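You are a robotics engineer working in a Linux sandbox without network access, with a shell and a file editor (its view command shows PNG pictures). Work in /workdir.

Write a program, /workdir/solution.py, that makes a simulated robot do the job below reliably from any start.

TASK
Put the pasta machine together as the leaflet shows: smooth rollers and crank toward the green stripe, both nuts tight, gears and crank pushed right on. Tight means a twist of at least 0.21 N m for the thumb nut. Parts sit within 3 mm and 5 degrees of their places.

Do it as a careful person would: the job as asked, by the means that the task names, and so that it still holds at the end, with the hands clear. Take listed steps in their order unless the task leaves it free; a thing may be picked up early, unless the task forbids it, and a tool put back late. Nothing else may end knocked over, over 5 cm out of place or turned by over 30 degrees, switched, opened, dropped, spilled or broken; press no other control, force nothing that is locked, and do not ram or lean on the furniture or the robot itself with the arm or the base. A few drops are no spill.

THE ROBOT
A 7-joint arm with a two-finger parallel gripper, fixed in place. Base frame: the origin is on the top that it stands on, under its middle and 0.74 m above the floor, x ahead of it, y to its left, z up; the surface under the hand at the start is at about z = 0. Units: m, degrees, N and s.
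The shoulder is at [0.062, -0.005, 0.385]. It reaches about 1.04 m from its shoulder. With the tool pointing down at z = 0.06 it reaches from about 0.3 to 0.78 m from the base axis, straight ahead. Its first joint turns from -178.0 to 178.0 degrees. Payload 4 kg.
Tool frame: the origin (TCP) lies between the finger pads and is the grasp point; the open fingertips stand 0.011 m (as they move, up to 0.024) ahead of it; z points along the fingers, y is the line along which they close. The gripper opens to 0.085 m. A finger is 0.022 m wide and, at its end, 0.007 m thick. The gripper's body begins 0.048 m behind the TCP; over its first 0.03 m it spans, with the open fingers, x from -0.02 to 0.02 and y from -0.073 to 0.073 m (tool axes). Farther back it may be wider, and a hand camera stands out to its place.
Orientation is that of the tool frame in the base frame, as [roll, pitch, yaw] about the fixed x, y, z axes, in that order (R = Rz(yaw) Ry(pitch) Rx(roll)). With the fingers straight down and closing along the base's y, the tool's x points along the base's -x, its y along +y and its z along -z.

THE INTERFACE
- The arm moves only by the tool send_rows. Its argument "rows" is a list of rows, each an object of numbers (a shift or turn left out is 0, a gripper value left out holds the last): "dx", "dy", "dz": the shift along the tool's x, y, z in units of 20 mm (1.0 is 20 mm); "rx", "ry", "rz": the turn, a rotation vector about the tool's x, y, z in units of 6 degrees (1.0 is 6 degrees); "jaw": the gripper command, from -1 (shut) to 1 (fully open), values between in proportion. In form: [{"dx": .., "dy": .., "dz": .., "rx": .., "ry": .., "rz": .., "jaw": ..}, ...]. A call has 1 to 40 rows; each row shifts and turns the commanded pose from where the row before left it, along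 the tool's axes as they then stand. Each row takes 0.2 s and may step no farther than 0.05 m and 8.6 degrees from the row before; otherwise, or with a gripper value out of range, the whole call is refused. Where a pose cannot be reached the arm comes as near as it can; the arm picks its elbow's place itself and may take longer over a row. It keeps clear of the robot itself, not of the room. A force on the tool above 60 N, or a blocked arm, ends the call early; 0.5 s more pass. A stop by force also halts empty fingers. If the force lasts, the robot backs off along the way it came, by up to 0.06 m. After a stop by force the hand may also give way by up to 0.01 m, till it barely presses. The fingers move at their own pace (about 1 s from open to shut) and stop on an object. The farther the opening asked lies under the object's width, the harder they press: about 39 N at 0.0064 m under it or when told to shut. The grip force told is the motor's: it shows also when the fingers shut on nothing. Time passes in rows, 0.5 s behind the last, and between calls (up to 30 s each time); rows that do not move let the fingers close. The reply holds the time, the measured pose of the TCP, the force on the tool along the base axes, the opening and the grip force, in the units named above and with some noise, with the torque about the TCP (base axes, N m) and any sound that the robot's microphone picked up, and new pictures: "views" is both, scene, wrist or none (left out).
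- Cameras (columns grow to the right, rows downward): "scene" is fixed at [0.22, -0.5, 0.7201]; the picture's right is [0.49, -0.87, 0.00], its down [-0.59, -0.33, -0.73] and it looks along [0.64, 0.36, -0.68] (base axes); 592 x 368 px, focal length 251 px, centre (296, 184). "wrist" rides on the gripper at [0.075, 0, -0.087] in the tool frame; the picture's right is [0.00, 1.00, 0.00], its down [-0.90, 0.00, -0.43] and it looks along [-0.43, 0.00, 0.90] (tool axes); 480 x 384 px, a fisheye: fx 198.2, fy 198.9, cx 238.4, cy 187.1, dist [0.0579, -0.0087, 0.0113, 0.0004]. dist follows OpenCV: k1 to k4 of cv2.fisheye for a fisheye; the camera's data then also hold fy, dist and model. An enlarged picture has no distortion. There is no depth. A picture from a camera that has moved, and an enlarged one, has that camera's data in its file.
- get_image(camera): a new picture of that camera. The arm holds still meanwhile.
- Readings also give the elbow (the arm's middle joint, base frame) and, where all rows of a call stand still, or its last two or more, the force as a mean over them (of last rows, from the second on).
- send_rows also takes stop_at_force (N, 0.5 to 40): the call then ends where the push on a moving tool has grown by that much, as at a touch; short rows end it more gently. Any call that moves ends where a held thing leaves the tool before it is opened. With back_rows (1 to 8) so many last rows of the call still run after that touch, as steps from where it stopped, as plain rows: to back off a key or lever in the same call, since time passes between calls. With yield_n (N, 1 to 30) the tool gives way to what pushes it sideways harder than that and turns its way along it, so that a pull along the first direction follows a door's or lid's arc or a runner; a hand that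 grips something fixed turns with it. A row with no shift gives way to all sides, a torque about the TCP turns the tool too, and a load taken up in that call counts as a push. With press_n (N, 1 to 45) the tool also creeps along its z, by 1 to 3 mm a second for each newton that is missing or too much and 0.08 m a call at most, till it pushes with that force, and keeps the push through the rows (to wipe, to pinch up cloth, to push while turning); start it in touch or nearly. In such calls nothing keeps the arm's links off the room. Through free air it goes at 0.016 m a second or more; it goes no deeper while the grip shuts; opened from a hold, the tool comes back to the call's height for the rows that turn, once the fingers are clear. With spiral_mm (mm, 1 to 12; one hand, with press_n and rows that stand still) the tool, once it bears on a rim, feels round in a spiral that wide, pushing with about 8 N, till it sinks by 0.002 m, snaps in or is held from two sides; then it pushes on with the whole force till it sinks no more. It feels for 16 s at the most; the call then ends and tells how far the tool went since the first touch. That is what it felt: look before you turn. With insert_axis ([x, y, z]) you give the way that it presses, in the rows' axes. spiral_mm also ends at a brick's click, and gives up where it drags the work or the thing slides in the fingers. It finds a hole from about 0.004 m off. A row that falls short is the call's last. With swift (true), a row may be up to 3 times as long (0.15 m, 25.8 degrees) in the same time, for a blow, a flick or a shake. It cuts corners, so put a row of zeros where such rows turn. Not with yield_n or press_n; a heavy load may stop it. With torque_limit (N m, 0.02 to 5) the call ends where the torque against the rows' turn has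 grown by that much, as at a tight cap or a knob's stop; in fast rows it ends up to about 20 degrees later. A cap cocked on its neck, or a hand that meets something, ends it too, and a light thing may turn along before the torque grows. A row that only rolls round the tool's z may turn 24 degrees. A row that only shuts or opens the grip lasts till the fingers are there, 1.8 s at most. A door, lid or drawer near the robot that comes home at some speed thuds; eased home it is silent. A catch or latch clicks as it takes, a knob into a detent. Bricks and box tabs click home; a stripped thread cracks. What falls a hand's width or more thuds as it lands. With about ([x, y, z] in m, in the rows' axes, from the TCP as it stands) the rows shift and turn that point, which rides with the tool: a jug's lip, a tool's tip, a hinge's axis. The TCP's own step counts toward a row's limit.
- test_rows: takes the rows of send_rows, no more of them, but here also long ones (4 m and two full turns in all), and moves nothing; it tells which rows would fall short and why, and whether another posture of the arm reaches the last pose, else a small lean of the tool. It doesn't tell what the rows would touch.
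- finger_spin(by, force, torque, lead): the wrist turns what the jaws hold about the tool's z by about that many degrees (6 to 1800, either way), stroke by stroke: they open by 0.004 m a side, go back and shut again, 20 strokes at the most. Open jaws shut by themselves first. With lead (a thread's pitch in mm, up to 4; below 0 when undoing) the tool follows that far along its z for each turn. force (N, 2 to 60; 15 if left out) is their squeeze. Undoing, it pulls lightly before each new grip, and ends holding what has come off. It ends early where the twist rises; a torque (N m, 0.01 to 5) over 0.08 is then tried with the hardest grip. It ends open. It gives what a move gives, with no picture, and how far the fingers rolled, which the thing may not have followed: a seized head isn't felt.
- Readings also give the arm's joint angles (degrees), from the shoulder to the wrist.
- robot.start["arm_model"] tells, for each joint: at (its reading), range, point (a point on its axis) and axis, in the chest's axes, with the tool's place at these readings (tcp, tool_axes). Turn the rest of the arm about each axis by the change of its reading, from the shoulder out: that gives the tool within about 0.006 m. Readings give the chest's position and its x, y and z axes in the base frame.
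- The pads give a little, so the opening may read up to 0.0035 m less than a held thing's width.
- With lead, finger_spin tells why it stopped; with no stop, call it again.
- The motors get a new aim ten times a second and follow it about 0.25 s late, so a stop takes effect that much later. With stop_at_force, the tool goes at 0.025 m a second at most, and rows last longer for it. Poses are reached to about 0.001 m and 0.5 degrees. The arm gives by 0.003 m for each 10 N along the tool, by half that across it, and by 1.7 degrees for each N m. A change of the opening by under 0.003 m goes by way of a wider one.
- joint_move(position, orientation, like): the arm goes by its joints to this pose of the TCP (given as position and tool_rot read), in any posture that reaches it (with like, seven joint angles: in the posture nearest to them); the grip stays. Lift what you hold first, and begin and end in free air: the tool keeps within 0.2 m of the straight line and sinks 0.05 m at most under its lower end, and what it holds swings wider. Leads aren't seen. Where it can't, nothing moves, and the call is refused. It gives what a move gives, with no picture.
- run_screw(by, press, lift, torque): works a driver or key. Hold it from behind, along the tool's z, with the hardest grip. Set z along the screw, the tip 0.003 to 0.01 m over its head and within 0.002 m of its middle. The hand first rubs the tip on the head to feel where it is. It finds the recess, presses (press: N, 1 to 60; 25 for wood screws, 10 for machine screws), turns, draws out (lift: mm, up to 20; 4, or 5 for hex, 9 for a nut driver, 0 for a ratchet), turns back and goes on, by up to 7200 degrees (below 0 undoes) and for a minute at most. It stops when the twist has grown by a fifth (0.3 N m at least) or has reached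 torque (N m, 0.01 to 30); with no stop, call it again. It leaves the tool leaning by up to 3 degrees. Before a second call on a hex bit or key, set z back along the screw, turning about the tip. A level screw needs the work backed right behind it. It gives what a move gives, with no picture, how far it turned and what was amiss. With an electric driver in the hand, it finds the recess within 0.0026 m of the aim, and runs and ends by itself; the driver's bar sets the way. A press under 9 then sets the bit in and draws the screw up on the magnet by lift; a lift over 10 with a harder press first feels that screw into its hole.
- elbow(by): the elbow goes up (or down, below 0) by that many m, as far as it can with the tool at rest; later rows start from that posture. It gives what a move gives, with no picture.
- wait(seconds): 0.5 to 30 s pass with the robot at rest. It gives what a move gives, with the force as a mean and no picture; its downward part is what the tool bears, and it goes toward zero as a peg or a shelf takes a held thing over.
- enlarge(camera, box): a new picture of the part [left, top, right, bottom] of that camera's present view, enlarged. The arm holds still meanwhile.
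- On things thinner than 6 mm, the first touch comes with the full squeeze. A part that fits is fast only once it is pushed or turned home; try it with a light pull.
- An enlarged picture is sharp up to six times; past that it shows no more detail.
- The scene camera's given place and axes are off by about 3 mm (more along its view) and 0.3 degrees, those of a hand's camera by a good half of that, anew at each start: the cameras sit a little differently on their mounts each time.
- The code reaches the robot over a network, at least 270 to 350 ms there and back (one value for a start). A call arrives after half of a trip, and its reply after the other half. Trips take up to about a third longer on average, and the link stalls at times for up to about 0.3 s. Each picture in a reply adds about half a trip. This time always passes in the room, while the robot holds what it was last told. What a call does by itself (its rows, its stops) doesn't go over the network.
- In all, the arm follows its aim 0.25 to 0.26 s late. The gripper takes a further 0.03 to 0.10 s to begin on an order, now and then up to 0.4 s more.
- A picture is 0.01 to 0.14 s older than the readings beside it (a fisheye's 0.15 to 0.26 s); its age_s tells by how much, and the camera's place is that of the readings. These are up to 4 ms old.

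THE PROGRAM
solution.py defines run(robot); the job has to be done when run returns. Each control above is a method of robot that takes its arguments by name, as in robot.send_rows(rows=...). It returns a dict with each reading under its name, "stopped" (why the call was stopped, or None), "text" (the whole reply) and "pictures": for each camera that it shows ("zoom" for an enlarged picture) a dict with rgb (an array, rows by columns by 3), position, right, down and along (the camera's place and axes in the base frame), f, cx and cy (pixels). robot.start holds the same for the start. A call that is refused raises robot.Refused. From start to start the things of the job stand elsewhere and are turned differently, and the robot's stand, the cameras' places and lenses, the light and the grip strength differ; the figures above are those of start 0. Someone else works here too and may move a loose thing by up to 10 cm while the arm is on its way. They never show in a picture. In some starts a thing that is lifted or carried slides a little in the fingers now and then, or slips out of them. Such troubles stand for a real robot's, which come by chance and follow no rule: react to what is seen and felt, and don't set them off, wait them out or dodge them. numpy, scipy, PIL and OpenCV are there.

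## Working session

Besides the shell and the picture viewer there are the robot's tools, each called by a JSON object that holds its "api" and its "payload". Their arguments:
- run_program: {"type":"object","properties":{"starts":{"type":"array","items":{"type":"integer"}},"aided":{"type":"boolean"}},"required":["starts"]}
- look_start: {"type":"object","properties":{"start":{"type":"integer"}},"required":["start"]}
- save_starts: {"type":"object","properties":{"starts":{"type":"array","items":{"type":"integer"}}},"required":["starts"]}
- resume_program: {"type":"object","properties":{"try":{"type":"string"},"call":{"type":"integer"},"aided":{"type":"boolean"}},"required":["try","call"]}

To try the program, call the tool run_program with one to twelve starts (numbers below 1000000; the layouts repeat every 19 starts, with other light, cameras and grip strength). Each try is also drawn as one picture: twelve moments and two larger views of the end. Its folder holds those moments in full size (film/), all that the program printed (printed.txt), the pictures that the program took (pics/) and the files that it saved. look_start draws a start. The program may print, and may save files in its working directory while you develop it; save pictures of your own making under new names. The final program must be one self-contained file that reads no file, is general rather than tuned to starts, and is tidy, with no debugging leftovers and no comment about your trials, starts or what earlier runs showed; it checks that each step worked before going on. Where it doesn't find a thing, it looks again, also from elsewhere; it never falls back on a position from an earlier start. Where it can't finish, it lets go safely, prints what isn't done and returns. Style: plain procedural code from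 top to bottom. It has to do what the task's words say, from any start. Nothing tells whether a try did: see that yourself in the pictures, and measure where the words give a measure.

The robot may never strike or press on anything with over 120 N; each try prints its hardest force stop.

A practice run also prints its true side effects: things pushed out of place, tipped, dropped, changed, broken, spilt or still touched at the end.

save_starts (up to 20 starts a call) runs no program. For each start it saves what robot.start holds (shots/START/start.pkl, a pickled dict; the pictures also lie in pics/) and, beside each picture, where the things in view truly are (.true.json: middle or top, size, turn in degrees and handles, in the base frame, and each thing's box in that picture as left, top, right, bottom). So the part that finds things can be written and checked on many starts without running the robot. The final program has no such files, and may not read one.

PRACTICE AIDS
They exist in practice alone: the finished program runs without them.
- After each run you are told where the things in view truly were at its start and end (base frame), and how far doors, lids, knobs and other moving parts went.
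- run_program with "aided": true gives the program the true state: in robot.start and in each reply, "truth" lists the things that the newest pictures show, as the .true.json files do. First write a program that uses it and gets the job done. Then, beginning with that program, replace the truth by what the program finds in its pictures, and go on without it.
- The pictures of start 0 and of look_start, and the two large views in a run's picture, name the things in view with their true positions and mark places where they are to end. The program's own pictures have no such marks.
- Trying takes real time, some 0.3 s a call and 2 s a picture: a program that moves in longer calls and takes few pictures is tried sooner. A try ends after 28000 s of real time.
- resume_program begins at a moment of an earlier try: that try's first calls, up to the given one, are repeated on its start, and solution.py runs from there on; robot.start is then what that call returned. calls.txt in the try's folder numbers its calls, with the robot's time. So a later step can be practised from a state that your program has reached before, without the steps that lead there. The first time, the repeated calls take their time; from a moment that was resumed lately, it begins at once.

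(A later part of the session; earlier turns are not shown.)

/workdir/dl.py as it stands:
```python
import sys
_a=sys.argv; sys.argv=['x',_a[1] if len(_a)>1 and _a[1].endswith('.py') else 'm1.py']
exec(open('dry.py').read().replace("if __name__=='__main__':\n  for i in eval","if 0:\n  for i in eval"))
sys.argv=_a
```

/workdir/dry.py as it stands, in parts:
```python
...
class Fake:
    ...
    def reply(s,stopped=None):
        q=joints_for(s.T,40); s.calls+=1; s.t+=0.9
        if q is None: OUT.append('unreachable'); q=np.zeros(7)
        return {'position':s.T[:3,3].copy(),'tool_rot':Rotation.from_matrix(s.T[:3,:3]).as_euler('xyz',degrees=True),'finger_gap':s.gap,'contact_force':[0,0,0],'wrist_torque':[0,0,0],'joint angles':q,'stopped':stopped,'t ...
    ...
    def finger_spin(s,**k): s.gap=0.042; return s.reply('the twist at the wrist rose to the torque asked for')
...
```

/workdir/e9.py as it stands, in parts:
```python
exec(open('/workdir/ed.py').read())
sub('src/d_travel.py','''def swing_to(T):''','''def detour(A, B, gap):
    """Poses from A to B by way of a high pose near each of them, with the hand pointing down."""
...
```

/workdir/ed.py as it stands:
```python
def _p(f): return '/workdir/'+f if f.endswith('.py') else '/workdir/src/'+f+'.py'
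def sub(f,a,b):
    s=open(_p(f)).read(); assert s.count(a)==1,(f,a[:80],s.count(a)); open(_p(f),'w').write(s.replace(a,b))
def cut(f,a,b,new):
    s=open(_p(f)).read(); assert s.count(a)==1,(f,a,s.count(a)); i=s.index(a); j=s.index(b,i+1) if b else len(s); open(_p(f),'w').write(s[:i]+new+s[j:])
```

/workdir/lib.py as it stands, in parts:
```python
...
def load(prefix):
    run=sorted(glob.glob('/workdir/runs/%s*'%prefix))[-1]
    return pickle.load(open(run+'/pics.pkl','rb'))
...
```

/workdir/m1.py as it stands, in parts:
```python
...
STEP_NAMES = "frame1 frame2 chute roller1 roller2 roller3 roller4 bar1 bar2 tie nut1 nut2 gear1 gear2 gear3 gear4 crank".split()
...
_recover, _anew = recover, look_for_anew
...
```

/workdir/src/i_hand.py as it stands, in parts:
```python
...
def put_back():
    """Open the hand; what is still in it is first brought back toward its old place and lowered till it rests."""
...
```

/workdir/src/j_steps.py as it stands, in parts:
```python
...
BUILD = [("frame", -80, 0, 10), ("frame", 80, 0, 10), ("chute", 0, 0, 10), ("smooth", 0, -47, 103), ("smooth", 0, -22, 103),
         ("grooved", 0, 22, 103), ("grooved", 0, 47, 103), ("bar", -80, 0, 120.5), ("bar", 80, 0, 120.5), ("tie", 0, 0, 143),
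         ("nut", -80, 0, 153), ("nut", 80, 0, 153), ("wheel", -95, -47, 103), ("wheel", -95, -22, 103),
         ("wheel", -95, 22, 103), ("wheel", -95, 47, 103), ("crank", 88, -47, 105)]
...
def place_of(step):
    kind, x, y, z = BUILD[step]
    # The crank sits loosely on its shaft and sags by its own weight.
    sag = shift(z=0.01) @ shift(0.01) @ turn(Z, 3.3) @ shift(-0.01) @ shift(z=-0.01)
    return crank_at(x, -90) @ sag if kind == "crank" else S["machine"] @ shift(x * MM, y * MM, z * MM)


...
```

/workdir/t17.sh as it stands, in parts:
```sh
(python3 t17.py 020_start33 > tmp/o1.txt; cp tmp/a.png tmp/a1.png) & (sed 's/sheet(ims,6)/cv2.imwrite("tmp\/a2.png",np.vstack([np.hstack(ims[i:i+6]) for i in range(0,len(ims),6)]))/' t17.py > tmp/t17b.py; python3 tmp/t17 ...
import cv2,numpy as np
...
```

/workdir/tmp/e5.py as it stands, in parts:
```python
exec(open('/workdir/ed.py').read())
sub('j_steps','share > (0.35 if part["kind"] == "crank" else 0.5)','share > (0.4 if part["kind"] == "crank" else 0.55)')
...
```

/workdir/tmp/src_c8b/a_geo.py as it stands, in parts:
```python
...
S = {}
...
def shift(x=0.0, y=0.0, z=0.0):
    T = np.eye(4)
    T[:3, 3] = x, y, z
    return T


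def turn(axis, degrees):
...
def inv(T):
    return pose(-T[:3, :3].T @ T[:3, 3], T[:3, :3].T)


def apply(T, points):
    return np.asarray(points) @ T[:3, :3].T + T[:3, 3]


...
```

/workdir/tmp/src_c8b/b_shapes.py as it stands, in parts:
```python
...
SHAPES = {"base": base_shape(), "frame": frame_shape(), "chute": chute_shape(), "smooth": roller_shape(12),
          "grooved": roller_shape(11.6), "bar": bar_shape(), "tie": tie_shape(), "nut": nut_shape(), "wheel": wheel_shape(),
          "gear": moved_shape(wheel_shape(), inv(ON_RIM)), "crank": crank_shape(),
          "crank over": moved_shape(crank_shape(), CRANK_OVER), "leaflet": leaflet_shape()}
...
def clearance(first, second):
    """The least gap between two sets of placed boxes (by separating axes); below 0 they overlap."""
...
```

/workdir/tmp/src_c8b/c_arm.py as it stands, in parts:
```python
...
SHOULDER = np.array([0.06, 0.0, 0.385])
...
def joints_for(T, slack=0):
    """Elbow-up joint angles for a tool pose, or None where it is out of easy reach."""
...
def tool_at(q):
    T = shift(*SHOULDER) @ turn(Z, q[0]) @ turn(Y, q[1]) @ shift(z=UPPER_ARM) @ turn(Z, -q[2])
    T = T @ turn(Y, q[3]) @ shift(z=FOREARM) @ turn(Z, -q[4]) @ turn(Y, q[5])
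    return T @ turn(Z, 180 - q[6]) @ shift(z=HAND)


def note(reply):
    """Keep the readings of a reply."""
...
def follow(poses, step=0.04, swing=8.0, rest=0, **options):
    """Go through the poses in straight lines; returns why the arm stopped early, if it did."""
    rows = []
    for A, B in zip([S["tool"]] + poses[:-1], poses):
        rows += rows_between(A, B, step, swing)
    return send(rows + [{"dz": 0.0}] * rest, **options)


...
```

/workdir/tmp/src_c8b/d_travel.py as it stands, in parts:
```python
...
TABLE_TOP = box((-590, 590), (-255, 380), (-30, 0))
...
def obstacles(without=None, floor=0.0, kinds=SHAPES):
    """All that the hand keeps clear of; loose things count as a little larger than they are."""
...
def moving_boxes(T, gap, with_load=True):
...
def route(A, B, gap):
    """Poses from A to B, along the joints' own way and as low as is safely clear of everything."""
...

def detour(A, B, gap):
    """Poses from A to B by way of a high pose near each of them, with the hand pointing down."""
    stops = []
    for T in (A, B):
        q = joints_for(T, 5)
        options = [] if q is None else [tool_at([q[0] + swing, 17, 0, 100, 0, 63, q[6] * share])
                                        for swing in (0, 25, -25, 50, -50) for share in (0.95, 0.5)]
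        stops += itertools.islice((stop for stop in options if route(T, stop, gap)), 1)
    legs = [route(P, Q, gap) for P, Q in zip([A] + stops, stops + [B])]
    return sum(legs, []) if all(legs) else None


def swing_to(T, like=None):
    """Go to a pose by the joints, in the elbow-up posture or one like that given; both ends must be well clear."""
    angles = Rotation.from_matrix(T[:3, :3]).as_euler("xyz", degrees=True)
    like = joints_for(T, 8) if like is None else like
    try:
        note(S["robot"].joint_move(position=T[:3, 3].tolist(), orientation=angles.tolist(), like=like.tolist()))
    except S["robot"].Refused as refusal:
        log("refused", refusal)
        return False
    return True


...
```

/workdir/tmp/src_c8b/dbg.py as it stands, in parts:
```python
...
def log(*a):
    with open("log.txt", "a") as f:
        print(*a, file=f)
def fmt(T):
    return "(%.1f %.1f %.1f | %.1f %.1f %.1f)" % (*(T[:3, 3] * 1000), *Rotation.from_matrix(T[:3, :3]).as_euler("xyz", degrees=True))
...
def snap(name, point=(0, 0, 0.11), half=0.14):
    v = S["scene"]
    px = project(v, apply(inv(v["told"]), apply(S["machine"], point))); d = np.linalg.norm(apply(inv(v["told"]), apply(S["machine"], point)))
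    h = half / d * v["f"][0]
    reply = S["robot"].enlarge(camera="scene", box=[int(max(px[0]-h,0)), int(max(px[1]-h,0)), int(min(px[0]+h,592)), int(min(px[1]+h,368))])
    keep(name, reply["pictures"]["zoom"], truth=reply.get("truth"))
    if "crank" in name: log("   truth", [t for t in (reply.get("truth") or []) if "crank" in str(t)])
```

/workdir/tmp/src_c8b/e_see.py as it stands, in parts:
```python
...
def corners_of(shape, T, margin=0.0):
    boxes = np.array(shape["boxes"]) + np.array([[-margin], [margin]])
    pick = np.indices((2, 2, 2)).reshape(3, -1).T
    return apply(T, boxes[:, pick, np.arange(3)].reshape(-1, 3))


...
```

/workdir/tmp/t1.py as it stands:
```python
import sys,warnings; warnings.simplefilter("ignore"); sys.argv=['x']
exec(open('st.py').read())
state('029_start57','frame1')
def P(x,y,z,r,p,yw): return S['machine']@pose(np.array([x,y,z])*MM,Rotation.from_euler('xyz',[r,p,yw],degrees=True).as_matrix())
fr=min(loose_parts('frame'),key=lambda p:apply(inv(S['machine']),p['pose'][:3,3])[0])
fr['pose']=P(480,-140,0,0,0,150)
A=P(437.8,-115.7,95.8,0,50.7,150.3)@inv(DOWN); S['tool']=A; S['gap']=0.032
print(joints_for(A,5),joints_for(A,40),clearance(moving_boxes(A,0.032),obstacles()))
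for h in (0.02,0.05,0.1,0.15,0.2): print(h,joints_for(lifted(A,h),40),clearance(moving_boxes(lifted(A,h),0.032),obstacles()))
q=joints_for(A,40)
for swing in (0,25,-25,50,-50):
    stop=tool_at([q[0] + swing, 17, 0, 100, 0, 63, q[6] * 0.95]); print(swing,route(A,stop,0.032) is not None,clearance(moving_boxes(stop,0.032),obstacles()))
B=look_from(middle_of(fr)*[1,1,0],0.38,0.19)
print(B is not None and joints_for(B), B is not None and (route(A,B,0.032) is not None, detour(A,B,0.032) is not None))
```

```bash
cd /workdir && cat src/g_survey.py
```

```text
# ---------------------------------------------------------------- finding the loose parts
# The pictures are spread out on a level plane and searched for each part's colour and outline.

CELL = 0.002
COUNTS = {"frame": 2, "chute": 1, "smooth": 2, "grooved": 2, "bar": 2, "tie": 1, "nut": 2, "gear": 4, "crank": 1,
          "leaflet": 1}
# For each kind: the level to look at, its patches (colour, x range, y range or colour, radius), the yaws to try.
LOOKS = {"frame": (120, [("red", (-9, 9), (-62, 62))], range(0, 180, 5)),
         "chute": (4, [("grey", (-64, 64), (-55, 55))], range(0, 180, 5)),
         "smooth": (12, [("metal", (-71, 71), (-12, 12)), ("metal", (-108, 108), (-4, 4))], range(0, 180, 3)),
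         "grooved": (12, [("metal", (-108, 108), (-4, 4)), ("brass", (-71, 71), (-12, 12))], range(0, 180, 3)),
         "bar": (20, [("dull", (-8, 8), (-62, 62))], range(0, 180, 5)),
         "tie": (12, [("metal", (-94, 94), (-9, 9))], range(0, 180, 3)),
         "nut": (12, [("brass", 14), ("hole", 4)], [0]),
         "gear": (12, [("ivory", 11), ("hole", 4)], [0]),
         "wheel": (20, [("ivory", (-7, 7), (-11, 11))], range(0, 180, 15)),
         "crank": (12, [("metal", (0, 28), (-10, 10)), ("metal", (23, 28), (10, 78)), ("any", (28, 78), (60, 80))],
                   range(0, 360, 6)),
         "crank over": (12, [("metal", (0, 28), (-10, 10)), ("metal", (23, 28), (-78, -10)), ("any", (28, 78), (-80, -60))],
                        range(0, 360, 6)),
         "leaflet": (4, [("metal", (-210, 210), (0, 40))], range(-20, 21, 2))}


def open_sight(view):
    """Where a view is not taken up by the hand, the robot's stand or the machine."""
    camera = camera_of(view)
    columns, rows = np.meshgrid(np.arange(0, view["rgb"].shape[1], 4) + 1.5, np.arange(0, view["rgb"].shape[0], 4) + 1.5)
    rays = np.dstack([(np.dstack([columns, rows]) - view["middle"]) / view["f"], np.ones_like(rows)]).reshape(-1, 3)
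    far = apply(camera, 1.5 * unit(rays))
    blocked = behind_hand(view, far) | hidden(far, camera[:3, 3], [box_solid(b) for b in STAND], -0.002)
    for part in S["parts"]:
        if part["fitted"]:
            back = inv(part["pose"])
            blocked |= hidden(apply(back, far), apply(back, camera[:3, 3]), SHAPES[part["kind"]]["solids"], -0.003)
    return cv2.resize(1 - blocked.reshape(rows.shape).astype(np.float32), view["rgb"].shape[1::-1]) > 0.99


def spread_out(views, sights, window, height):
    """The views as one picture of a level plane in the machine's axes, and where that was seen."""
    x, y = np.meshgrid(np.arange(*window[0], CELL), np.arange(*window[1], CELL))
    points = apply(S["table"], np.dstack([x, y, np.full_like(x, height)]))
    total, weights = np.zeros(x.shape + (3,)), np.zeros(x.shape)
    for view, sight in zip(views, sights):
        local = apply(inv(camera_of(view)), points)
        pixels = project(view, local)
        rim = cv2.distanceTransform(np.pad(sight[1:-1, 1:-1], 1).astype(np.uint8), cv2.DIST_L2, 3)
        steep = (camera_of(view)[2, 3] - height) / np.linalg.norm(local, axis=2)
        weight = np.clip(sample(rim, pixels) / 15, 0, 1) ** 2 * (local[..., 2] > 0.05) * steep**40
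        total += weight[..., None] * sample(cv2.GaussianBlur(view["rgb"], (0, 0), 0.7), pixels)
        weights += weight
    return (total / (weights[..., None] + 1e-30)).astype(np.float32), weights > 1e-14


def ramp(value, low, high):
    return np.clip((value - low) / (high - low), 0, 1)


def colours(plan, seen):
    """How well each spot fits each colour, judged against the wood round it."""
    r, g, b = np.moveaxis(np.log(plan + 6), 2, 0)
    tints = np.dstack([r - g, g - b, g])
    warm = seen & (r - b > 0.2) & (r - g < 0.45)
    if "wood" not in S:
        S["wood"] = np.median(tints[warm], axis=0)
    off = np.abs(tints - S["wood"])
    wood = (seen & (off[..., 0] < 0.09) & (off[..., 1] < 0.13)).astype(np.float32)
    share = cv2.blur(wood, (45, 45))[..., None]
    tints = tints - (cv2.blur(tints * wood[..., None], (45, 45)) + 0.01 * S["wood"]) / (share + 0.01)
    redder, yellower, lighter = np.moveaxis(tints * seen[..., None], 2, 0)
    red, grey = ramp(redder, 0.3, 0.6), ramp(-redder - yellower, 0.1, 0.3)
    dark = grey * ramp(-lighter, 0.35, 0.75)
    hole = ramp(cv2.blur(g, (9, 9)) - g, 0.05, 0.3)
    return {"red": red, "grey": grey, "dark": dark, "metal": grey - 0.6 * dark, "hole": hole, "any": np.ones_like(g),
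            "dull": grey * ramp(-lighter, 0, 0.42),
            "brass": ramp(yellower, 0.15, 0.4) * ramp(yellower - redder, 0, 0.2),
            "ivory": ramp(-redder, 0.04, 0.12) * ramp(lighter, -0.35, -0.05)}


def layers_of(views, window):
    """For each level, the colours and the edges in a window of the table."""
    layers = {"corner": np.array(window)[:, 0]}
    sights = [open_sight(view) for view in views]
    for level in (4, 12, 20, 120):
        plan, seen = spread_out(views, sights, window, level * MM)
        edges = edge_field(np.sqrt(plan + 4) * 10) * cv2.erode(seen * 1.0, np.ones((5, 5)))[..., None]
        layers[level] = dict(colours(plan, seen), straight=edges[..., 0], slanted=edges[..., 1], seen=seen)
    layers[120]["red"] *= layers[12]["red"]
    return layers


def stencils(patches, yaw, cell):
    """Weights for each colour (for it inside its patches, against it round the part) and for the outline."""
    half = int((max(np.hypot(np.abs(p[1]).max(), np.abs(p[-1]).max()) for p in patches) + 12) / cell)
    steps = np.arange(-half, half + 1) * cell
    x, y, _ = np.moveaxis(np.dstack(np.meshgrid(steps, steps, [0])) @ turn(Z, yaw)[:3, :3], 2, 0)
    inner, beyond = {}, np.full(x.shape, 1e3)
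    for colour, *size in patches:
        if len(size) == 1:
            out = np.hypot(x, y) - size[0]
        else:
            out = np.maximum(np.maximum(size[0][0] - x, x - size[0][1]), np.maximum(size[1][0] - y, y - size[1][1]))
        inner = {name: np.minimum(weight, ramp(out, -1, 1)) for name, weight in inner.items()}
        inner[colour] = np.maximum(inner.get(colour, 0), ramp(-out, -1, 1))
        beyond = np.minimum(beyond, out)
    rim = ramp(beyond, 1, 3) * ramp(-beyond, -11, -9)
    named = [name for name in inner if name != "any"]
    shares = np.sqrt([inner[name].sum() for name in named])
    tints = {name: share / shares.sum() * (inner[name] / inner[name].sum() - (name != "hole") * rim / rim.sum())
             for name, share in zip(named, shares)}
    gy, gx = np.gradient(ramp(beyond, -cell / 2, cell / 2))
    length = (gx * gx + gy * gy).sum()
    return tints, {"straight": (gx * gx - gy * gy) / length, "slanted": 2 * gx * gy / length}


def likeness(layers, kind, yaws):
    """For each spot of the window, how much it looks like the kind at its best yaw; that yaw; the spots' spacing."""
    level, patches, every_yaw = LOOKS[kind]
    coarse = len(every_yaw) > 1
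    images = {name: (cv2.pyrDown(image) if coarse else cv2.GaussianBlur(image, (0, 0), 0.6))
              for name, image in ((name, image.astype(np.float32)) for name, image in layers[level].items())}
    best, best_yaw = np.zeros(images["seen"].shape), np.zeros(images["seen"].shape)
    for yaw in yaws:
        tint, edge = (sum(cv2.filter2D(images[name], -1, weights.astype(np.float32), borderType=cv2.BORDER_CONSTANT)
                          for name, weights in group.items())
                      for group in stencils(patches, yaw, CELL / MM * (1 + coarse)))
        score = np.sqrt(np.clip(tint, 0, 1) * np.clip(edge + 0.15, 0, 1))
        best_yaw[score > best] = yaw
        best = np.maximum(best, score)
    return best, best_yaw, CELL * (1 + coarse)


def on_table(layers, size, cell):
    """The spots of a window's cells, and which of them lie on the table's top."""
    spots = np.dstack([layers["corner"] + cell * np.moveaxis(np.indices(size)[::-1], 0, -1), np.zeros(size)])
    return spots, np.all((spots > TABLE_TOP[0] + 0.01) & (spots < TABLE_TOP[1] - [0.01, 0.01, -0.01]), axis=2)


def candidates(layers, kind):
    """The likeliest places of a kind in the window, as (score, kind, pose)."""
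    best, best_yaw, cell = likeness(layers, kind, LOOKS[kind][2])
    spots, on_top = on_table(layers, best.shape, cell)
    best *= on_top
    found = []
    while best.max() > 0.3 and len(found) < 60:
        row, column = np.unravel_index(best.argmax(), best.shape)
        found.append((best[row, column], kind, S["table"] @ flat(*spots[row, column, :2], best_yaw[row, column])))
        cv2.circle(best, (int(column), int(row)), int(0.02 / cell), 0, -1)
    return found


def footprint(kind, T):
    """A part's boxes pressed flat on the table, to tell whether two things would be in one place."""
    boxes = np.array(SHAPES[kind]["boxes"][:1 if kind == "leaflet" else None])
    if T[2, 2] > 0.999:
        boxes[:, :, 2] = -T[2, 3], 0.02
    return placed(T, boxes)


def family(kind):
    return {"wheel": "gear", "crank over": "crank"}.get(kind, kind)


def choose(found, wanted, present):
    """The best of the candidates that are wanted and lie where nothing else does."""
    taken = [footprint(part["kind"], part["pose"]) for part in present]
    chosen = []
    for score, kind, T in sorted(found, key=lambda item: (item[1] != "leaflet", -item[0])):
        if sum(family(part["kind"]) == family(kind) for part in chosen) < wanted.get(family(kind), 0):
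            if clearance(footprint(kind, T), joined(taken)) > -0.004:
                chosen.append({"kind": kind, "pose": T, "score": score, "fitted": False, "astray": False})
                taken.append(footprint(kind, T))
    return chosen


def middle_of(part):
    corners = corners_of(SHAPES[part["kind"]], part["pose"])
    return (corners.min(0) + corners.max(0)) / 2


def others_than(part):
    near = [other for other in S["parts"] if np.linalg.norm(other["pose"][:2, 3] - part["pose"][:2, 3]) < 0.25]
    return [other for other in near if other is not part and other is not S["held"]]


def level_moves(part):
    """The twists, in a part's own axes, that slide it and turn it as on a table."""
    moves = ON_TABLE[:2] if part["kind"] in ("nut", "gear") else ON_TABLE
    return (moves.reshape(-1, 3) @ part["pose"][:3, :3]).reshape(-1, 6) if part["astray"] else moves


def refine(part, views):
    """Fit a part on the table to views from afar; returns the share of its edges that they show."""
    shape, others, free = SHAPES[part["kind"]], others_than(part), level_moves(part)
    starts = [part["pose"]] + [part["pose"] @ turn(Z, 90)] * (part["kind"] == "chute")
    if len(free) == 3:
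        reach = 0.012 if part["kind"] == "chute" else 0.006
        ranges = span(reach, 0.002), span(reach, 0.002), span(0.06, 0.015)
        starts = [slide_to_edges(shape, T, views, ranges, free, others, 1.5)[0] for T in starts]
    part["pose"], share = max((fit(shape, T, views, free, others, (4, 3, 2, 2)) for T in starts), key=lambda result: result[1])
    return share


def views_of(part, views):
    """The two views that look most steeply down on a part."""
    middle = middle_of(part)
    showing = [view for view in views if inside(view, project(view, apply(inv(camera_of(view)), middle)), 10)]
    return sorted(showing, key=lambda view: unit(middle - camera_of(view)[:3, 3])[2])[:2]


def look_at_table(spot, half, height=0.44):
    """A picture from above of the table round a spot, or None where the hand cannot get over it."""
    out = spot[:2] - SHOULDER[:2]
    for nearest in (0.32, 0.4):
        for swing in (0, -15, 15):
            aim = SHOULDER * [1, 1, 0] + apply(turn(Z, swing), np.r_[unit(out), 0]) * max(np.linalg.norm(out), nearest)
            T = look_from(aim, height, height - 0.12)
            if T is not None:
                travel(T)
                around = np.arange(12) * np.pi / 6
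                return photograph(spot + half * np.c_[np.cos(around), np.sin(around), 0 * around])
    return None


def take_stock(views):
    """Replace the list of the things that lie properly on the table by what the views show; returns their colours."""
    kept = [part for part in S["parts"] if part["fitted"] or part["astray"]]
    wanted = {kind: count - sum(family(part["kind"]) == kind for part in kept) for kind, count in COUNTS.items()}
    layers = layers_of(views, ((-0.62, 0.62), (-0.3, 0.34)))
    loose = choose([item for kind in LOOKS if wanted[family(kind)] for item in candidates(layers, kind)], wanted, kept)
    S["parts"] = kept + loose
    for part in loose:
        if part["kind"] != "leaflet":
            refine(part, views_of(part, views))
    return layers


def survey(offset=0.0):
    """Look over the whole table and list what lies on it; returns its colours."""
    set_gap(0.085)
    spots = [(x, -0.15) for x in (-0.39, -0.13, 0.13, 0.39)] + [(x, 0.13) for x in (0.39, 0.13, -0.13, -0.39)]
    views = [look_at_table(apply(S["table"], (x + offset, y + offset / 2, 0)), 0.2) for x, y in spots]
    return take_stock([view for view in views if view is not None])


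def in_the_open(part, eye):
    """Whether nothing stands between the eye and a part's middle."""
    return not any(hidden(apply(inv(other["pose"]), [middle_of(part)]), apply(inv(other["pose"]), eye),
                          SHAPES[other["kind"]]["solids"], -0.012)[0] for other in others_than(part))


def likeness_in_place(layers, part):
    """How much a part's last known place still looks like it; 1 where that place is out of sight."""
    T = inv(S["table"]) @ part["pose"]
    corners = apply(inv(S["table"]), corners_of(SHAPES[part["kind"]], part["pose"]))[:, :2]
    columns, rows = np.round((corners - layers["corner"]) / CELL).astype(int).T
    seen = layers[12]["seen"]
    if min(columns.min(), rows.min()) < 0 or columns.max() >= seen.shape[1] or rows.max() >= seen.shape[0]:
        return 1.0
    if seen[rows, columns].mean() < 0.9:
        return 1.0
    score, _, cell = likeness(layers, part["kind"], [heading(T)])
    column, row = np.round((T[:2, 3] - layers["corner"]) / cell).astype(int)
    log("   still", part["kind"], "%.2f" % score[max(row - 1, 0):row + 2, max(column - 1, 0):column + 2].max())
    return score[max(row - 1, 0):row + 2, max(column - 1, 0):column + 2].max()


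def look_again(part):
    """Look down on a part and its neighbours and follow any that were moved; returns the view, or None if the part is gone."""
    middle = middle_of(part) * [1, 1, 0]
    view = look_at_table(middle, 0.19, 0.38)
    if view is None:
        return None
    x, y, _ = apply(inv(S["table"]), middle)
    layers = layers_of([view], ((x - 0.22, x + 0.22), (y - 0.22, y + 0.22)))
    near = [other for other in S["parts"] if not (other["fitted"] or other["astray"] or other["kind"] == "leaflet")
            and np.linalg.norm(middle_of(other)[:2] - middle[:2]) < 0.15]
    for other in [part] + [other for other in near if other is not part and in_the_open(other, camera_of(view)[:3, 3])]:
        score = likeness_in_place(layers, other)
        if score > 0.55:
            continue
        found = choose(candidates(layers, other["kind"]), {family(other["kind"]): 1}, [o for o in S["parts"] if o is not other])
        log("   moved", other["kind"], [(f["score"], fmt(f["pose"])) for f in found])
        if found and found[0]["score"] > max(score + 0.15, 0.42):
            other.update(pose=found[0]["pose"], tries=0)
            refine(other, [view])
        elif other is part and score < 0.2:
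            return None
    return view
```

```bash
cd /workdir && cat > tmp/e1.py <<'EOF'
exec(open('/workdir/ed.py').read())
cut('d_travel','def detour(A, B, gap):','def swing_to(','''def way_up(T, gap):
    """Poses from a given one to a high one near it with the hand pointing down; if need be, straight by the joints."""
    q, things = joints_for(T, 40), obstacles()
    stops = [] if q is None else [np.array([np.clip(q[0] + swing, -110, 82), 17, 0, 100, 0, 63, np.clip(q[6], -163, 163) * share])
                                  for swing in (0, 25, -25, 50, -50) for share in (0.95, 0.5)]
    least = min(clearance(moving_boxes(T, gap), things), 0.008) - 0.001
    direct = ([tool_at(q + (stop - q) * k / 24) for k in range(1, 25)] for stop in stops)
    direct = (path for path in direct if all(clearance(moving_boxes(U, gap), things) > least for U in path))
    return next(filter(None, itertools.chain((route(T, tool_at(stop), gap) for stop in stops), direct)), None)


def detour(A, B, gap):
    """Poses from A to B by way of a high pose near each of them."""
    up, down = way_up(A, gap), way_up(B, gap)
    over = up and down and route(up[-1], down[-1], gap)
    return over and up + over + down[-2::-1] + [B]


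''')
EOF
python3 tmp/e1.py; grep -n "def swing_to" -B3 -A2 src/d_travel.py; python3 tmp/t1.py | tail -1; (timeout 560 python3 tmp/tfar.py 1 3 > tmp/far1.txt 2>&1 &) ; timeout 500 python3 t21.py frame_flat,frame_end "range(19)"; cat tmp/far1.txt
```

```text
106-    return over and up + over + down[-2::-1] + [B]
107-
108-
109:def swing_to(T, like=None):
110-    """Go to a pose by the joints, in the elbow-up posture or one like that given; both ends must be well clear."""
111-    angles = Rotation.from_matrix(T[:3, :3]).as_euler("xyz", degrees=True)
[  67.8935   25.5836    0.       95.4306   -0.       58.9858 -157.8935] (False, True)
frame_flat 0:ok[frame]13s 1:ok[frame-,None,s,frame]40s 2:ok[frame]11s 3:ok[frame]13s 4:ok[frame]14s 5:ok[frame-,None,s,frame]32s 6:ok[frame]14s 7:ok[frame]13s 8:ok[frame]13s 9:ok[frame]13s 10:ok[frame]11s 11:ok[frame]11s 12:ok[frame-,None,s,frame]28s 13:FAIL it could not be taken[frame-,None-,None-]16s 14:ok[frame]9s 15:ok[frame]9s 16:ok[frame]10s 17:ok[frame]11s 18:ok[frame]11s
roller3 43 1 r 0.84 off radial 79 ok ['nudge40', 'grooved'] 3s
roller3 43 2 r 0.85 off radial 57 ok ['nudge30'] 2s
chute 45 1 r 0.82 off radial 86 FAIL it could not be taken ['bar'] 3s
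roller2 47 2 r 0.87 off radial 79 ok ['nudge80', 'nudge60', 'smooth'] 11s
roller4 49 0 r 0.77 off radial 85 ok ['nudge30'] 3s
roller4 49 1 r 0.87 off radial 72 FAIL it could not be taken ['nut', 'gear', 'bar'] 14s
roller4 51 2 r 0.28 off radial 89 ok ['nudge60'] 5s
Counter({'gear': 108, 'frame': 54, 'smooth': 54, 'grooved': 54, 'bar': 54, 'nut': 54, 'chute': 27, 'tie': 27, 'crank': 27}) Counter({'grooved': 25, 'chute': 22, 'smooth': 21, 'crank': 20, 'frame': 13, 'bar': 11, 'nut': 4, 'gear': 3}) Counter({'chute': 1, 'grooved': 1})
```

```bash
cd /workdir && cat draw.py | head -30; ls tmp/far_*; cat > tmp/t3.py <<'EOF'
import sys,warnings; warnings.simplefilter("ignore"); A=sys.argv[1:]; sys.argv=['x']
exec(open('st.py').read())
ims=[]
for f in A:
    S.clear(); S.update(pickle.load(open(f,'rb')))
    im=np.full((420,640,3),255,np.uint8)
    def px(p): p=apply(inv(S['table']),p); return np.c_[320+p[...,0].ravel()*500,250-p[...,1].ravel()*500].astype(np.int32)
    for part in S['parts']:
        for b in SHAPES[part['kind']]['boxes'][:1 if part['kind']=='leaflet' else None]:
            cv2.polylines(im,[cv2.convexHull(px(corners_of({'boxes':[b]},part['pose'])))],True,(0,0,200) if not part['fitted'] else (150,150,150))
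    cv2.polylines(im,[cv2.convexHull(px(corners_of({'boxes':[TABLE_TOP]},S['table'])))],True,(0,0,0))
    c=px(SHOULDER[None])[0]
    for r in (0.05,0.72,0.85): cv2.circle(im,tuple(c.tolist()),int(r*500),(200,100,0))
    cv2.putText(im,f,(5,15),0,0.5,(0,0,0)); ims.append(im)
while len(ims)%2: ims.append(ims[0]*0)
cv2.imwrite('tmp/a.png',np.vstack([np.hstack(ims[i:i+2]) for i in range(0,len(ims),2)]))
EOF
python3 tmp/t3.py tmp/far_*.pkl
```

```text
import sys
ids=eval(sys.argv[1]); sys.argv=['x','m1.py']
exec(open('dry.py').read().split("if __name__")[0] if 0 else open('dry.py').read().replace("if __name__=='__main__':\n  for i in eval","if 0:\n  for i in eval"))
COL={'frame':(0,0,220),'chute':(150,150,150),'smooth':(220,220,120),'grooved':(0,180,220),'bar':(30,30,30),'tie':(220,0,220),'nut':(0,140,255),'gear':(0,160,0),'crank':(255,0,0),'base':(80,80,80),'leaflet':(200,200,200)}
def pic(i,k=0.36):
    im=np.full((int(720*k),int(1240*k),3),255,np.uint8); Mi=inv(S['machine'])
    def px(p): p=apply(Mi,p); return np.round(np.c_[(p[:,0]*1000+620)*k,(440-p[:,1]*1000)*k]).astype(np.int32)
    for p in S['parts']:
        for b in SHAPES[p['kind']]['boxes'][:1 if p['kind']=='leaflet' else None]:
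            cv2.fillConvexPoly(im,cv2.convexHull(px(corners_of({'boxes':[b]},p['pose']))),COL[p['kind']])
    for b in STAND: cv2.polylines(im,[cv2.convexHull(px(corners_of({'boxes':[b]},np.eye(4))))],True,(0,0,0))
    for r in (0.25,0.7): cv2.circle(im,tuple(int(v) for v in px(SHOULDER[None])[0]),int(r*1000*k),(180,180,255))
    cv2.putText(im,str(i),(5,15),0,0.6,(0,0,0),2); im[-1]=0; im[:,-1]=0
    return im
ims=[]
for i in ids: layout(i); ims.append(pic(i))
sheet(ims,4)
tmp/far_chute_45_1.pkl
tmp/far_chute_52_0.pkl
tmp/far_roller4_49_1.pkl
```

View /workdir/tmp/a.png

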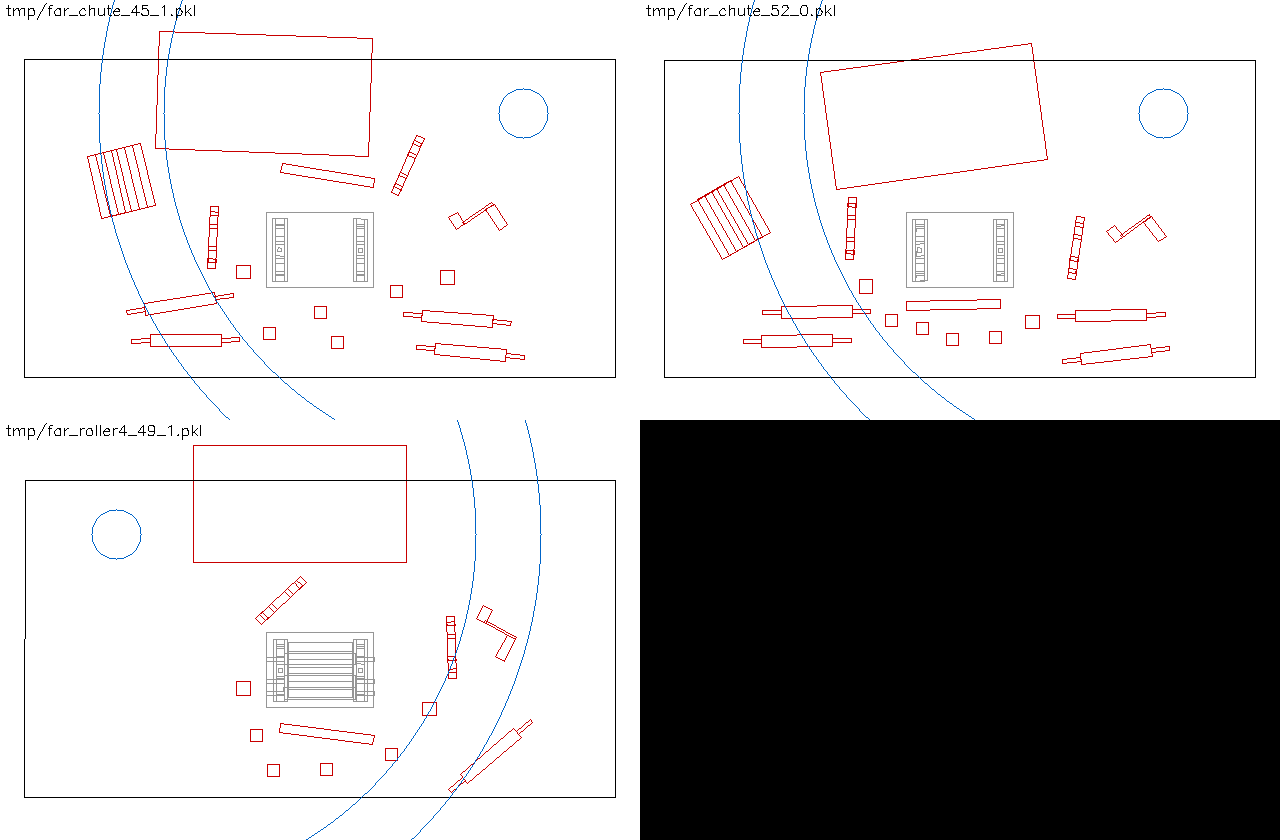

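```bash
cd /workdir && for f in runs/02[1-9]*/log.txt; do grep -B3 "MISHAP Dropped" $f | grep "#" | tail -n 4 | grep -i "left\|held thing" | sed "s|^|$(echo $f | cut -d/ -f2) |" | cut -c1-75,130-230; grep -A0 "MISHAP Dropped" $f; done | head -50; head -12 runs/029_start57/calls.txt | cut -c1-250; ls runs/029_start60/pics | wc -l; grep -h "MARK" runs/029_start60/log.txt | tr '\n' ' '; cat x3.py | head -40
```

```text
023_start22     #741 t2086 (161.2 -158.8 92.4 | 0.0 0.2 118.7) F [-0.6  0.635 49 stopped in row 11: the held thing left the tool
MISHAP Dropped('it slipped from the fingers') smooth
--
MISHAP Dropped('it slipped from the fingers') wheel
MISHAP Dropped('it slipped from the fingers') nut
--
MISHAP Dropped('it slipped from the fingers') nut
023_start36     #302 t647 (-226.3 -45.7 121.2 | 0.6 -10.2 -151.3) F [ 0.6 -20 23 63 stopped in row 7: the held thing left the tool
MISHAP Dropped('it slipped from the fingers') bar
023_start37     #301 t1043 (-253.9 -168.3 68.7 | -0.0 40.0 -150.5) F [ 0.  5 -34 60 147 stopped in row 40: the held thing left the tool
MISHAP Dropped('it slipped from the fingers') gear
027_start41     #361 t1314 (222.8 -140.9 56.6 | -0.1 0.1 36.1) F [-0.8  0.4topped in row 12: the held thing left the tool
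MISHAP Dropped('it slipped from the fingers') gear
MISHAP Dropped('it slipped from the fingers') smooth
--
MISHAP Dropped('it slipped from the fingers') smooth
--
MISHAP Dropped('it slipped from the fingers') nut
027_start45     #416 t1409 (167.5 -198.3 78.9 | 44.0 7.7 49.0) F [-0.7 -0.162 -47 stopped in row 18: the held thing left the tool
MISHAP Dropped('it slipped from the fingers') gear
029_start57     #56 t103 (-155.4 50.6 292.6 | -0.7 0.0 -75.7) F [-1.  -0.6 67 -88 heard: thud stopped in row 10: the held thing left the tool
MISHAP Dropped('it slipped from the fingers') frame
029_start60     #284 t877 (167.1 -70.9 190.0 | 0.0 -0.1 18.1) F [-0.2  0.4 9 -33 stopped in row 7: the held thing left the tool
MISHAP Dropped('it slipped from the fingers') nut
029_start69     #544 t1645 (-111.2 -139.7 80.2 | -42.5 19.0 127.1) F [ 0.1 7 -77 68 95 stopped in row 33: the held thing left the tool
MISHAP Dropped('it slipped from the fingers') tie
--
MISHAP Dropped('it slipped from the fingers') nut
--
MISHAP Dropped('it slipped from the fingers') gear
1 1.1 s send_rows
2 4.5 s joint_move
3 4.9 s get_image
4 7.3 s send_rows
5 7.6 s enlarge
6 10.0 s send_rows
7 11.1 s send_rows
8 11.4 s enlarge
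9 11.9 s enlarge
10 12.7 s enlarge
11 16.5 s send_rows
12 17.6 s send_rows
264
== MARK setup call 0 real 0 == MARK frame1 call 45 real 95 == MARK frame2 call 65 real 164 == MARK chute call 84 real 220 == MARK roller1 call 122 real 425 == MARK roller2 call 152 real 516 == MARK roller3 call 169 real 561 == MARK roller4 call 185 real 608 == MARK bar1 call 202 real 661 == MARK bar2 call 220 real 709 == MARK tie call 238 real 772 == MARK nut1 call 255 real 850 == MARK nut2 call 275 real 1418 == MARK gear1 call 329 real 2043 == MARK gear2 call 367 real 2201 == MARK gear3 call 419 real 2404 == MARK gear4 call 454 real 2529 == MARK crank call 493 real 2667 == MARK final call 521 real 2802 == MARK end call 529 real 2830 

class Done(Exception): pass
TN = {"frame": "side frame", "bar": "bearing bar", "chute": "pasta chute", "smooth": "smooth roller", "grooved": "grooved roller",
      "gear": "roller gear", "wheel": "roller gear", "tie": "tie bar", "crank": "roller crank", "nut": "thumb nut"}
HOW = {}


def insert(goal, *a):
    part, frac, tumble = S["held"], HOW["frac"], HOW["tumble"]
    if tumble:
        travel(lifted(S["tool"], 0.1))
        for axis, sign in ((X, 1), (X, -1), (Y, 1), (Y, -1)):
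            U = S["tool"] @ turn(axis, sign * tumble)
            if joints_for(U) is not None and clearance(moving_boxes(U, S["gap"]), obstacles()) > 0.01:
                follow([U]); break
        set_gap(S["width"] + 0.03)
    else:
        path = route(S["tool"], entry_of(goal), S["gap"])
        rows = []
        for P, Q in zip([S["tool"]] + path[:-1], path):
            rows += rows_between(P, Q, 0.035, 7.5)
        k = min(int(frac * len(rows)), len(rows) - 1)
        rows = rows[:k + 3] + [{"dz": 0.0}] * 6
        k += 3 * (frac >= 1)
        rows[k] = dict(rows[k], jaw=float((S["width"] + 0.012) / 0.0425 - 1))
        for i in range(0, len(rows), 40): send(rows[i:i + 40])
    kind = part["kind"]
    where = apply(S["tool"] @ S["grip"], corners_of(SHAPES[kind], np.eye(4)).mean(0))
    S["held"] = None
    S["parts"] = [p for p in S["parts"] if p is not part]
    follow([lifted(S["tool"], 0.08)])
    set_gap(0.085)
    S["robot"].wait(seconds=3)
    reply = note(S["robot"].send_rows(rows=[{"dz": 0.0}], views="both"))
    same = [t for t in reply.get("truth") or [] if t["name"] == TN[kind]]
    known = [middle_of(p) for p in S["parts"] if family(p["kind"]) == family(kind)]
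    new = [t for t in same if all(np.linalg.norm(np.array(t["centre"])[:2] - m[:2]) > (0.03 if kind == "crank" else 0.012) for m in known)]
    spot = np.array(new[0]["centre"]) if new else where * [1, 1, 0]
    keep("scene_" + kind, reply["pictures"]["scene"], truth=new, where=where, spot=spot)
```

```bash
cd /workdir
cat > x6.py <<'EOF'

# stress test: parts are let fall while they are carried
ODDS = {"frame": 0.45, "chute": 0.8, "smooth": 0.3, "grooved": 0.3, "bar": 0.55, "tie": 0.4, "nut": 0.25, "wheel": 0.25, "crank": 0.9}
FD = {"on": False, "due": False}
_send, _travel, _build, _fasten, _seen = send, travel, build_step, fasten, seen_in_place
def travel(T):
    FD["on"] = bool(S["held"])
    try: _travel(T)
    finally: FD["on"] = False
def send(rows, **options):
    if FD["on"] and FD["due"] and len(rows) > 3 and FD["rng"].random() < 0.7:
        FD["due"] = False
        k = int(FD["rng"].integers(0, len(rows) - 1))
        rows = rows[:k + 2] + [{"dz": 0.0}] * 3
        rows[k] = dict(rows[k], jaw=float((S["width"] + 0.012) / 0.0425 - 1))
        _send(rows); _send([{"jaw": -1.0}])
        log("FORCED DROP", S["held"]["kind"], fmt(inv(S["machine"]) @ S["tool"] @ S["grip"]))
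        return "the held thing left the tool"
    return _send(rows, **options)
def fasten(part, step):
    if BUILD[step][0] != "nut": return _fasten(part, step)
    if S["held"]:
        note(S["robot"].finger_spin(by=540, force=20, torque=0.3, lead=1.25))
        part.update(pose=place_of(step) @ shift(z=0.006), fitted=True, astray=False); S["held"] = None
        raised = S["tool"] @ shift(z=-0.04)
        follow([raised, raised @ turn(Z, np.clip(S["joints"][6] + 60, -90, 0))], step=0.012)
    part.update(fitted=True, astray=False)
    return True
def seen_in_place(part): return part["kind"] == "nut" or _seen(part)
def stressed(step):
    if "rng" not in FD: FD["rng"] = np.random.default_rng(int(S["robot"].start["pictures"]["scene"]["rgb"].sum()) if "scene" in S["robot"].start["pictures"] else 0)
    FD["due"] = FD["rng"].random() < ODDS[BUILD[step][0]] and not globals().get("NO_DROPS")
    try: _build(step)
    except Trouble as e:
        print("TROUBLE", S["step"], repr(e)); log("TROUBLE", repr(e)); snap("trouble", (0, 0, 0), 0.4)
        if step < 2: raise
        if S["held"]: put_back()
STEPS = [("setup", setup)] + [(n, functools.partial(stressed, k)) for k, n in enumerate(STEP_NAMES)] + [("final", final)]
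_trace = trace
def trace(reply):
    _trace(dict(reply, time_s=reply["time_s"] * 0.6))
def recover(mishap):
    if not isinstance(mishap, Dropped): print("mishap", S.get("step"), str(mishap)[:50])
    snap("mishap", (0, 0, 0), 0.4)
    _recover(mishap)
EOF
cat mk.py; sed -i 's/^def fmt(T):/import warnings; warnings.simplefilter("ignore")\ndef fmt(T):/' src/dbg.py; ./dall.sh
```

```text
import sys,glob,pickle,base64
# mk.py MAIN [last=NAME] [from=RUN:MARK[:AS]]
s=''.join(open(f).read() for f in sorted(glob.glob('src/[a-z]_*.py'))+['src/dbg.py']+sys.argv[1].split(','))
for a in sys.argv[2:]:
    k,v=a.split('=')
    if k=='last': s+='\nLAST=%r\n'%v
    if k=='from':
        run,name,*rest=v.split(':'); run=sorted(glob.glob('runs/%s*'%run))[-1]
        call,blob=pickle.load(open(run+'/marks.pkl','rb'))[name]
        s+='\nRESUME=(%r,%d,%r)\n'%(rest[0] if rest else name,call,base64.b64encode(blob).decode()); print('resume try',run[5:],'call',call)
open('solution.py','w').write(s); compile(s,'solution.py','exec')
0 cpu 26 sim 894 chute: chute None; bar; drag-105
1 cpu 32 sim 971 chute: chute | roller1: tie | nut1: nut | crank: crank
2 cpu 26 sim 882 nut2: nut | crank: crank
3 cpu 25 sim 928 roller1: tie
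4 cpu 31 sim 919 nut1: nut | nut2: nut
5 cpu 27 sim 908 nut1: nut | crank: crank
6 cpu 34 sim 965 roller1: tie | nut1: nut
7 cpu 24 sim 901 chute: chute None; drag45 | roller4: bar
8 cpu 27 sim 898 nut1: nut
9 cpu 34 sim 945 roller1: tie | nut1: nut
10 cpu 25 sim 972 chute: chute None; drag45; chute | roller1: tie | crank: crank
11 cpu 29 sim 980 chute: chute | nut1: nut | crank: crank
12 cpu 17 sim 929 chute: chute | roller1: tie | crank: crank
13 cpu 24 sim 888 roller1: tie | crank: crank
14 cpu 22 sim 932 chute: chute | roller1: tie
15 cpu 22 sim 868 chute: chute
16 cpu 26 sim 893 nut1: nut
17 cpu 20 sim 935 chute: chute | roller1: tie | crank: crank
18 cpu 27 sim 957 chute: chute | roller1: tie | nut2: nut | crank: crank
```

```bash
cd /workdir && python3 mk.py m1.py,x6.py && cp -r src tmp/src_c9a
```

```text
(no output)
```

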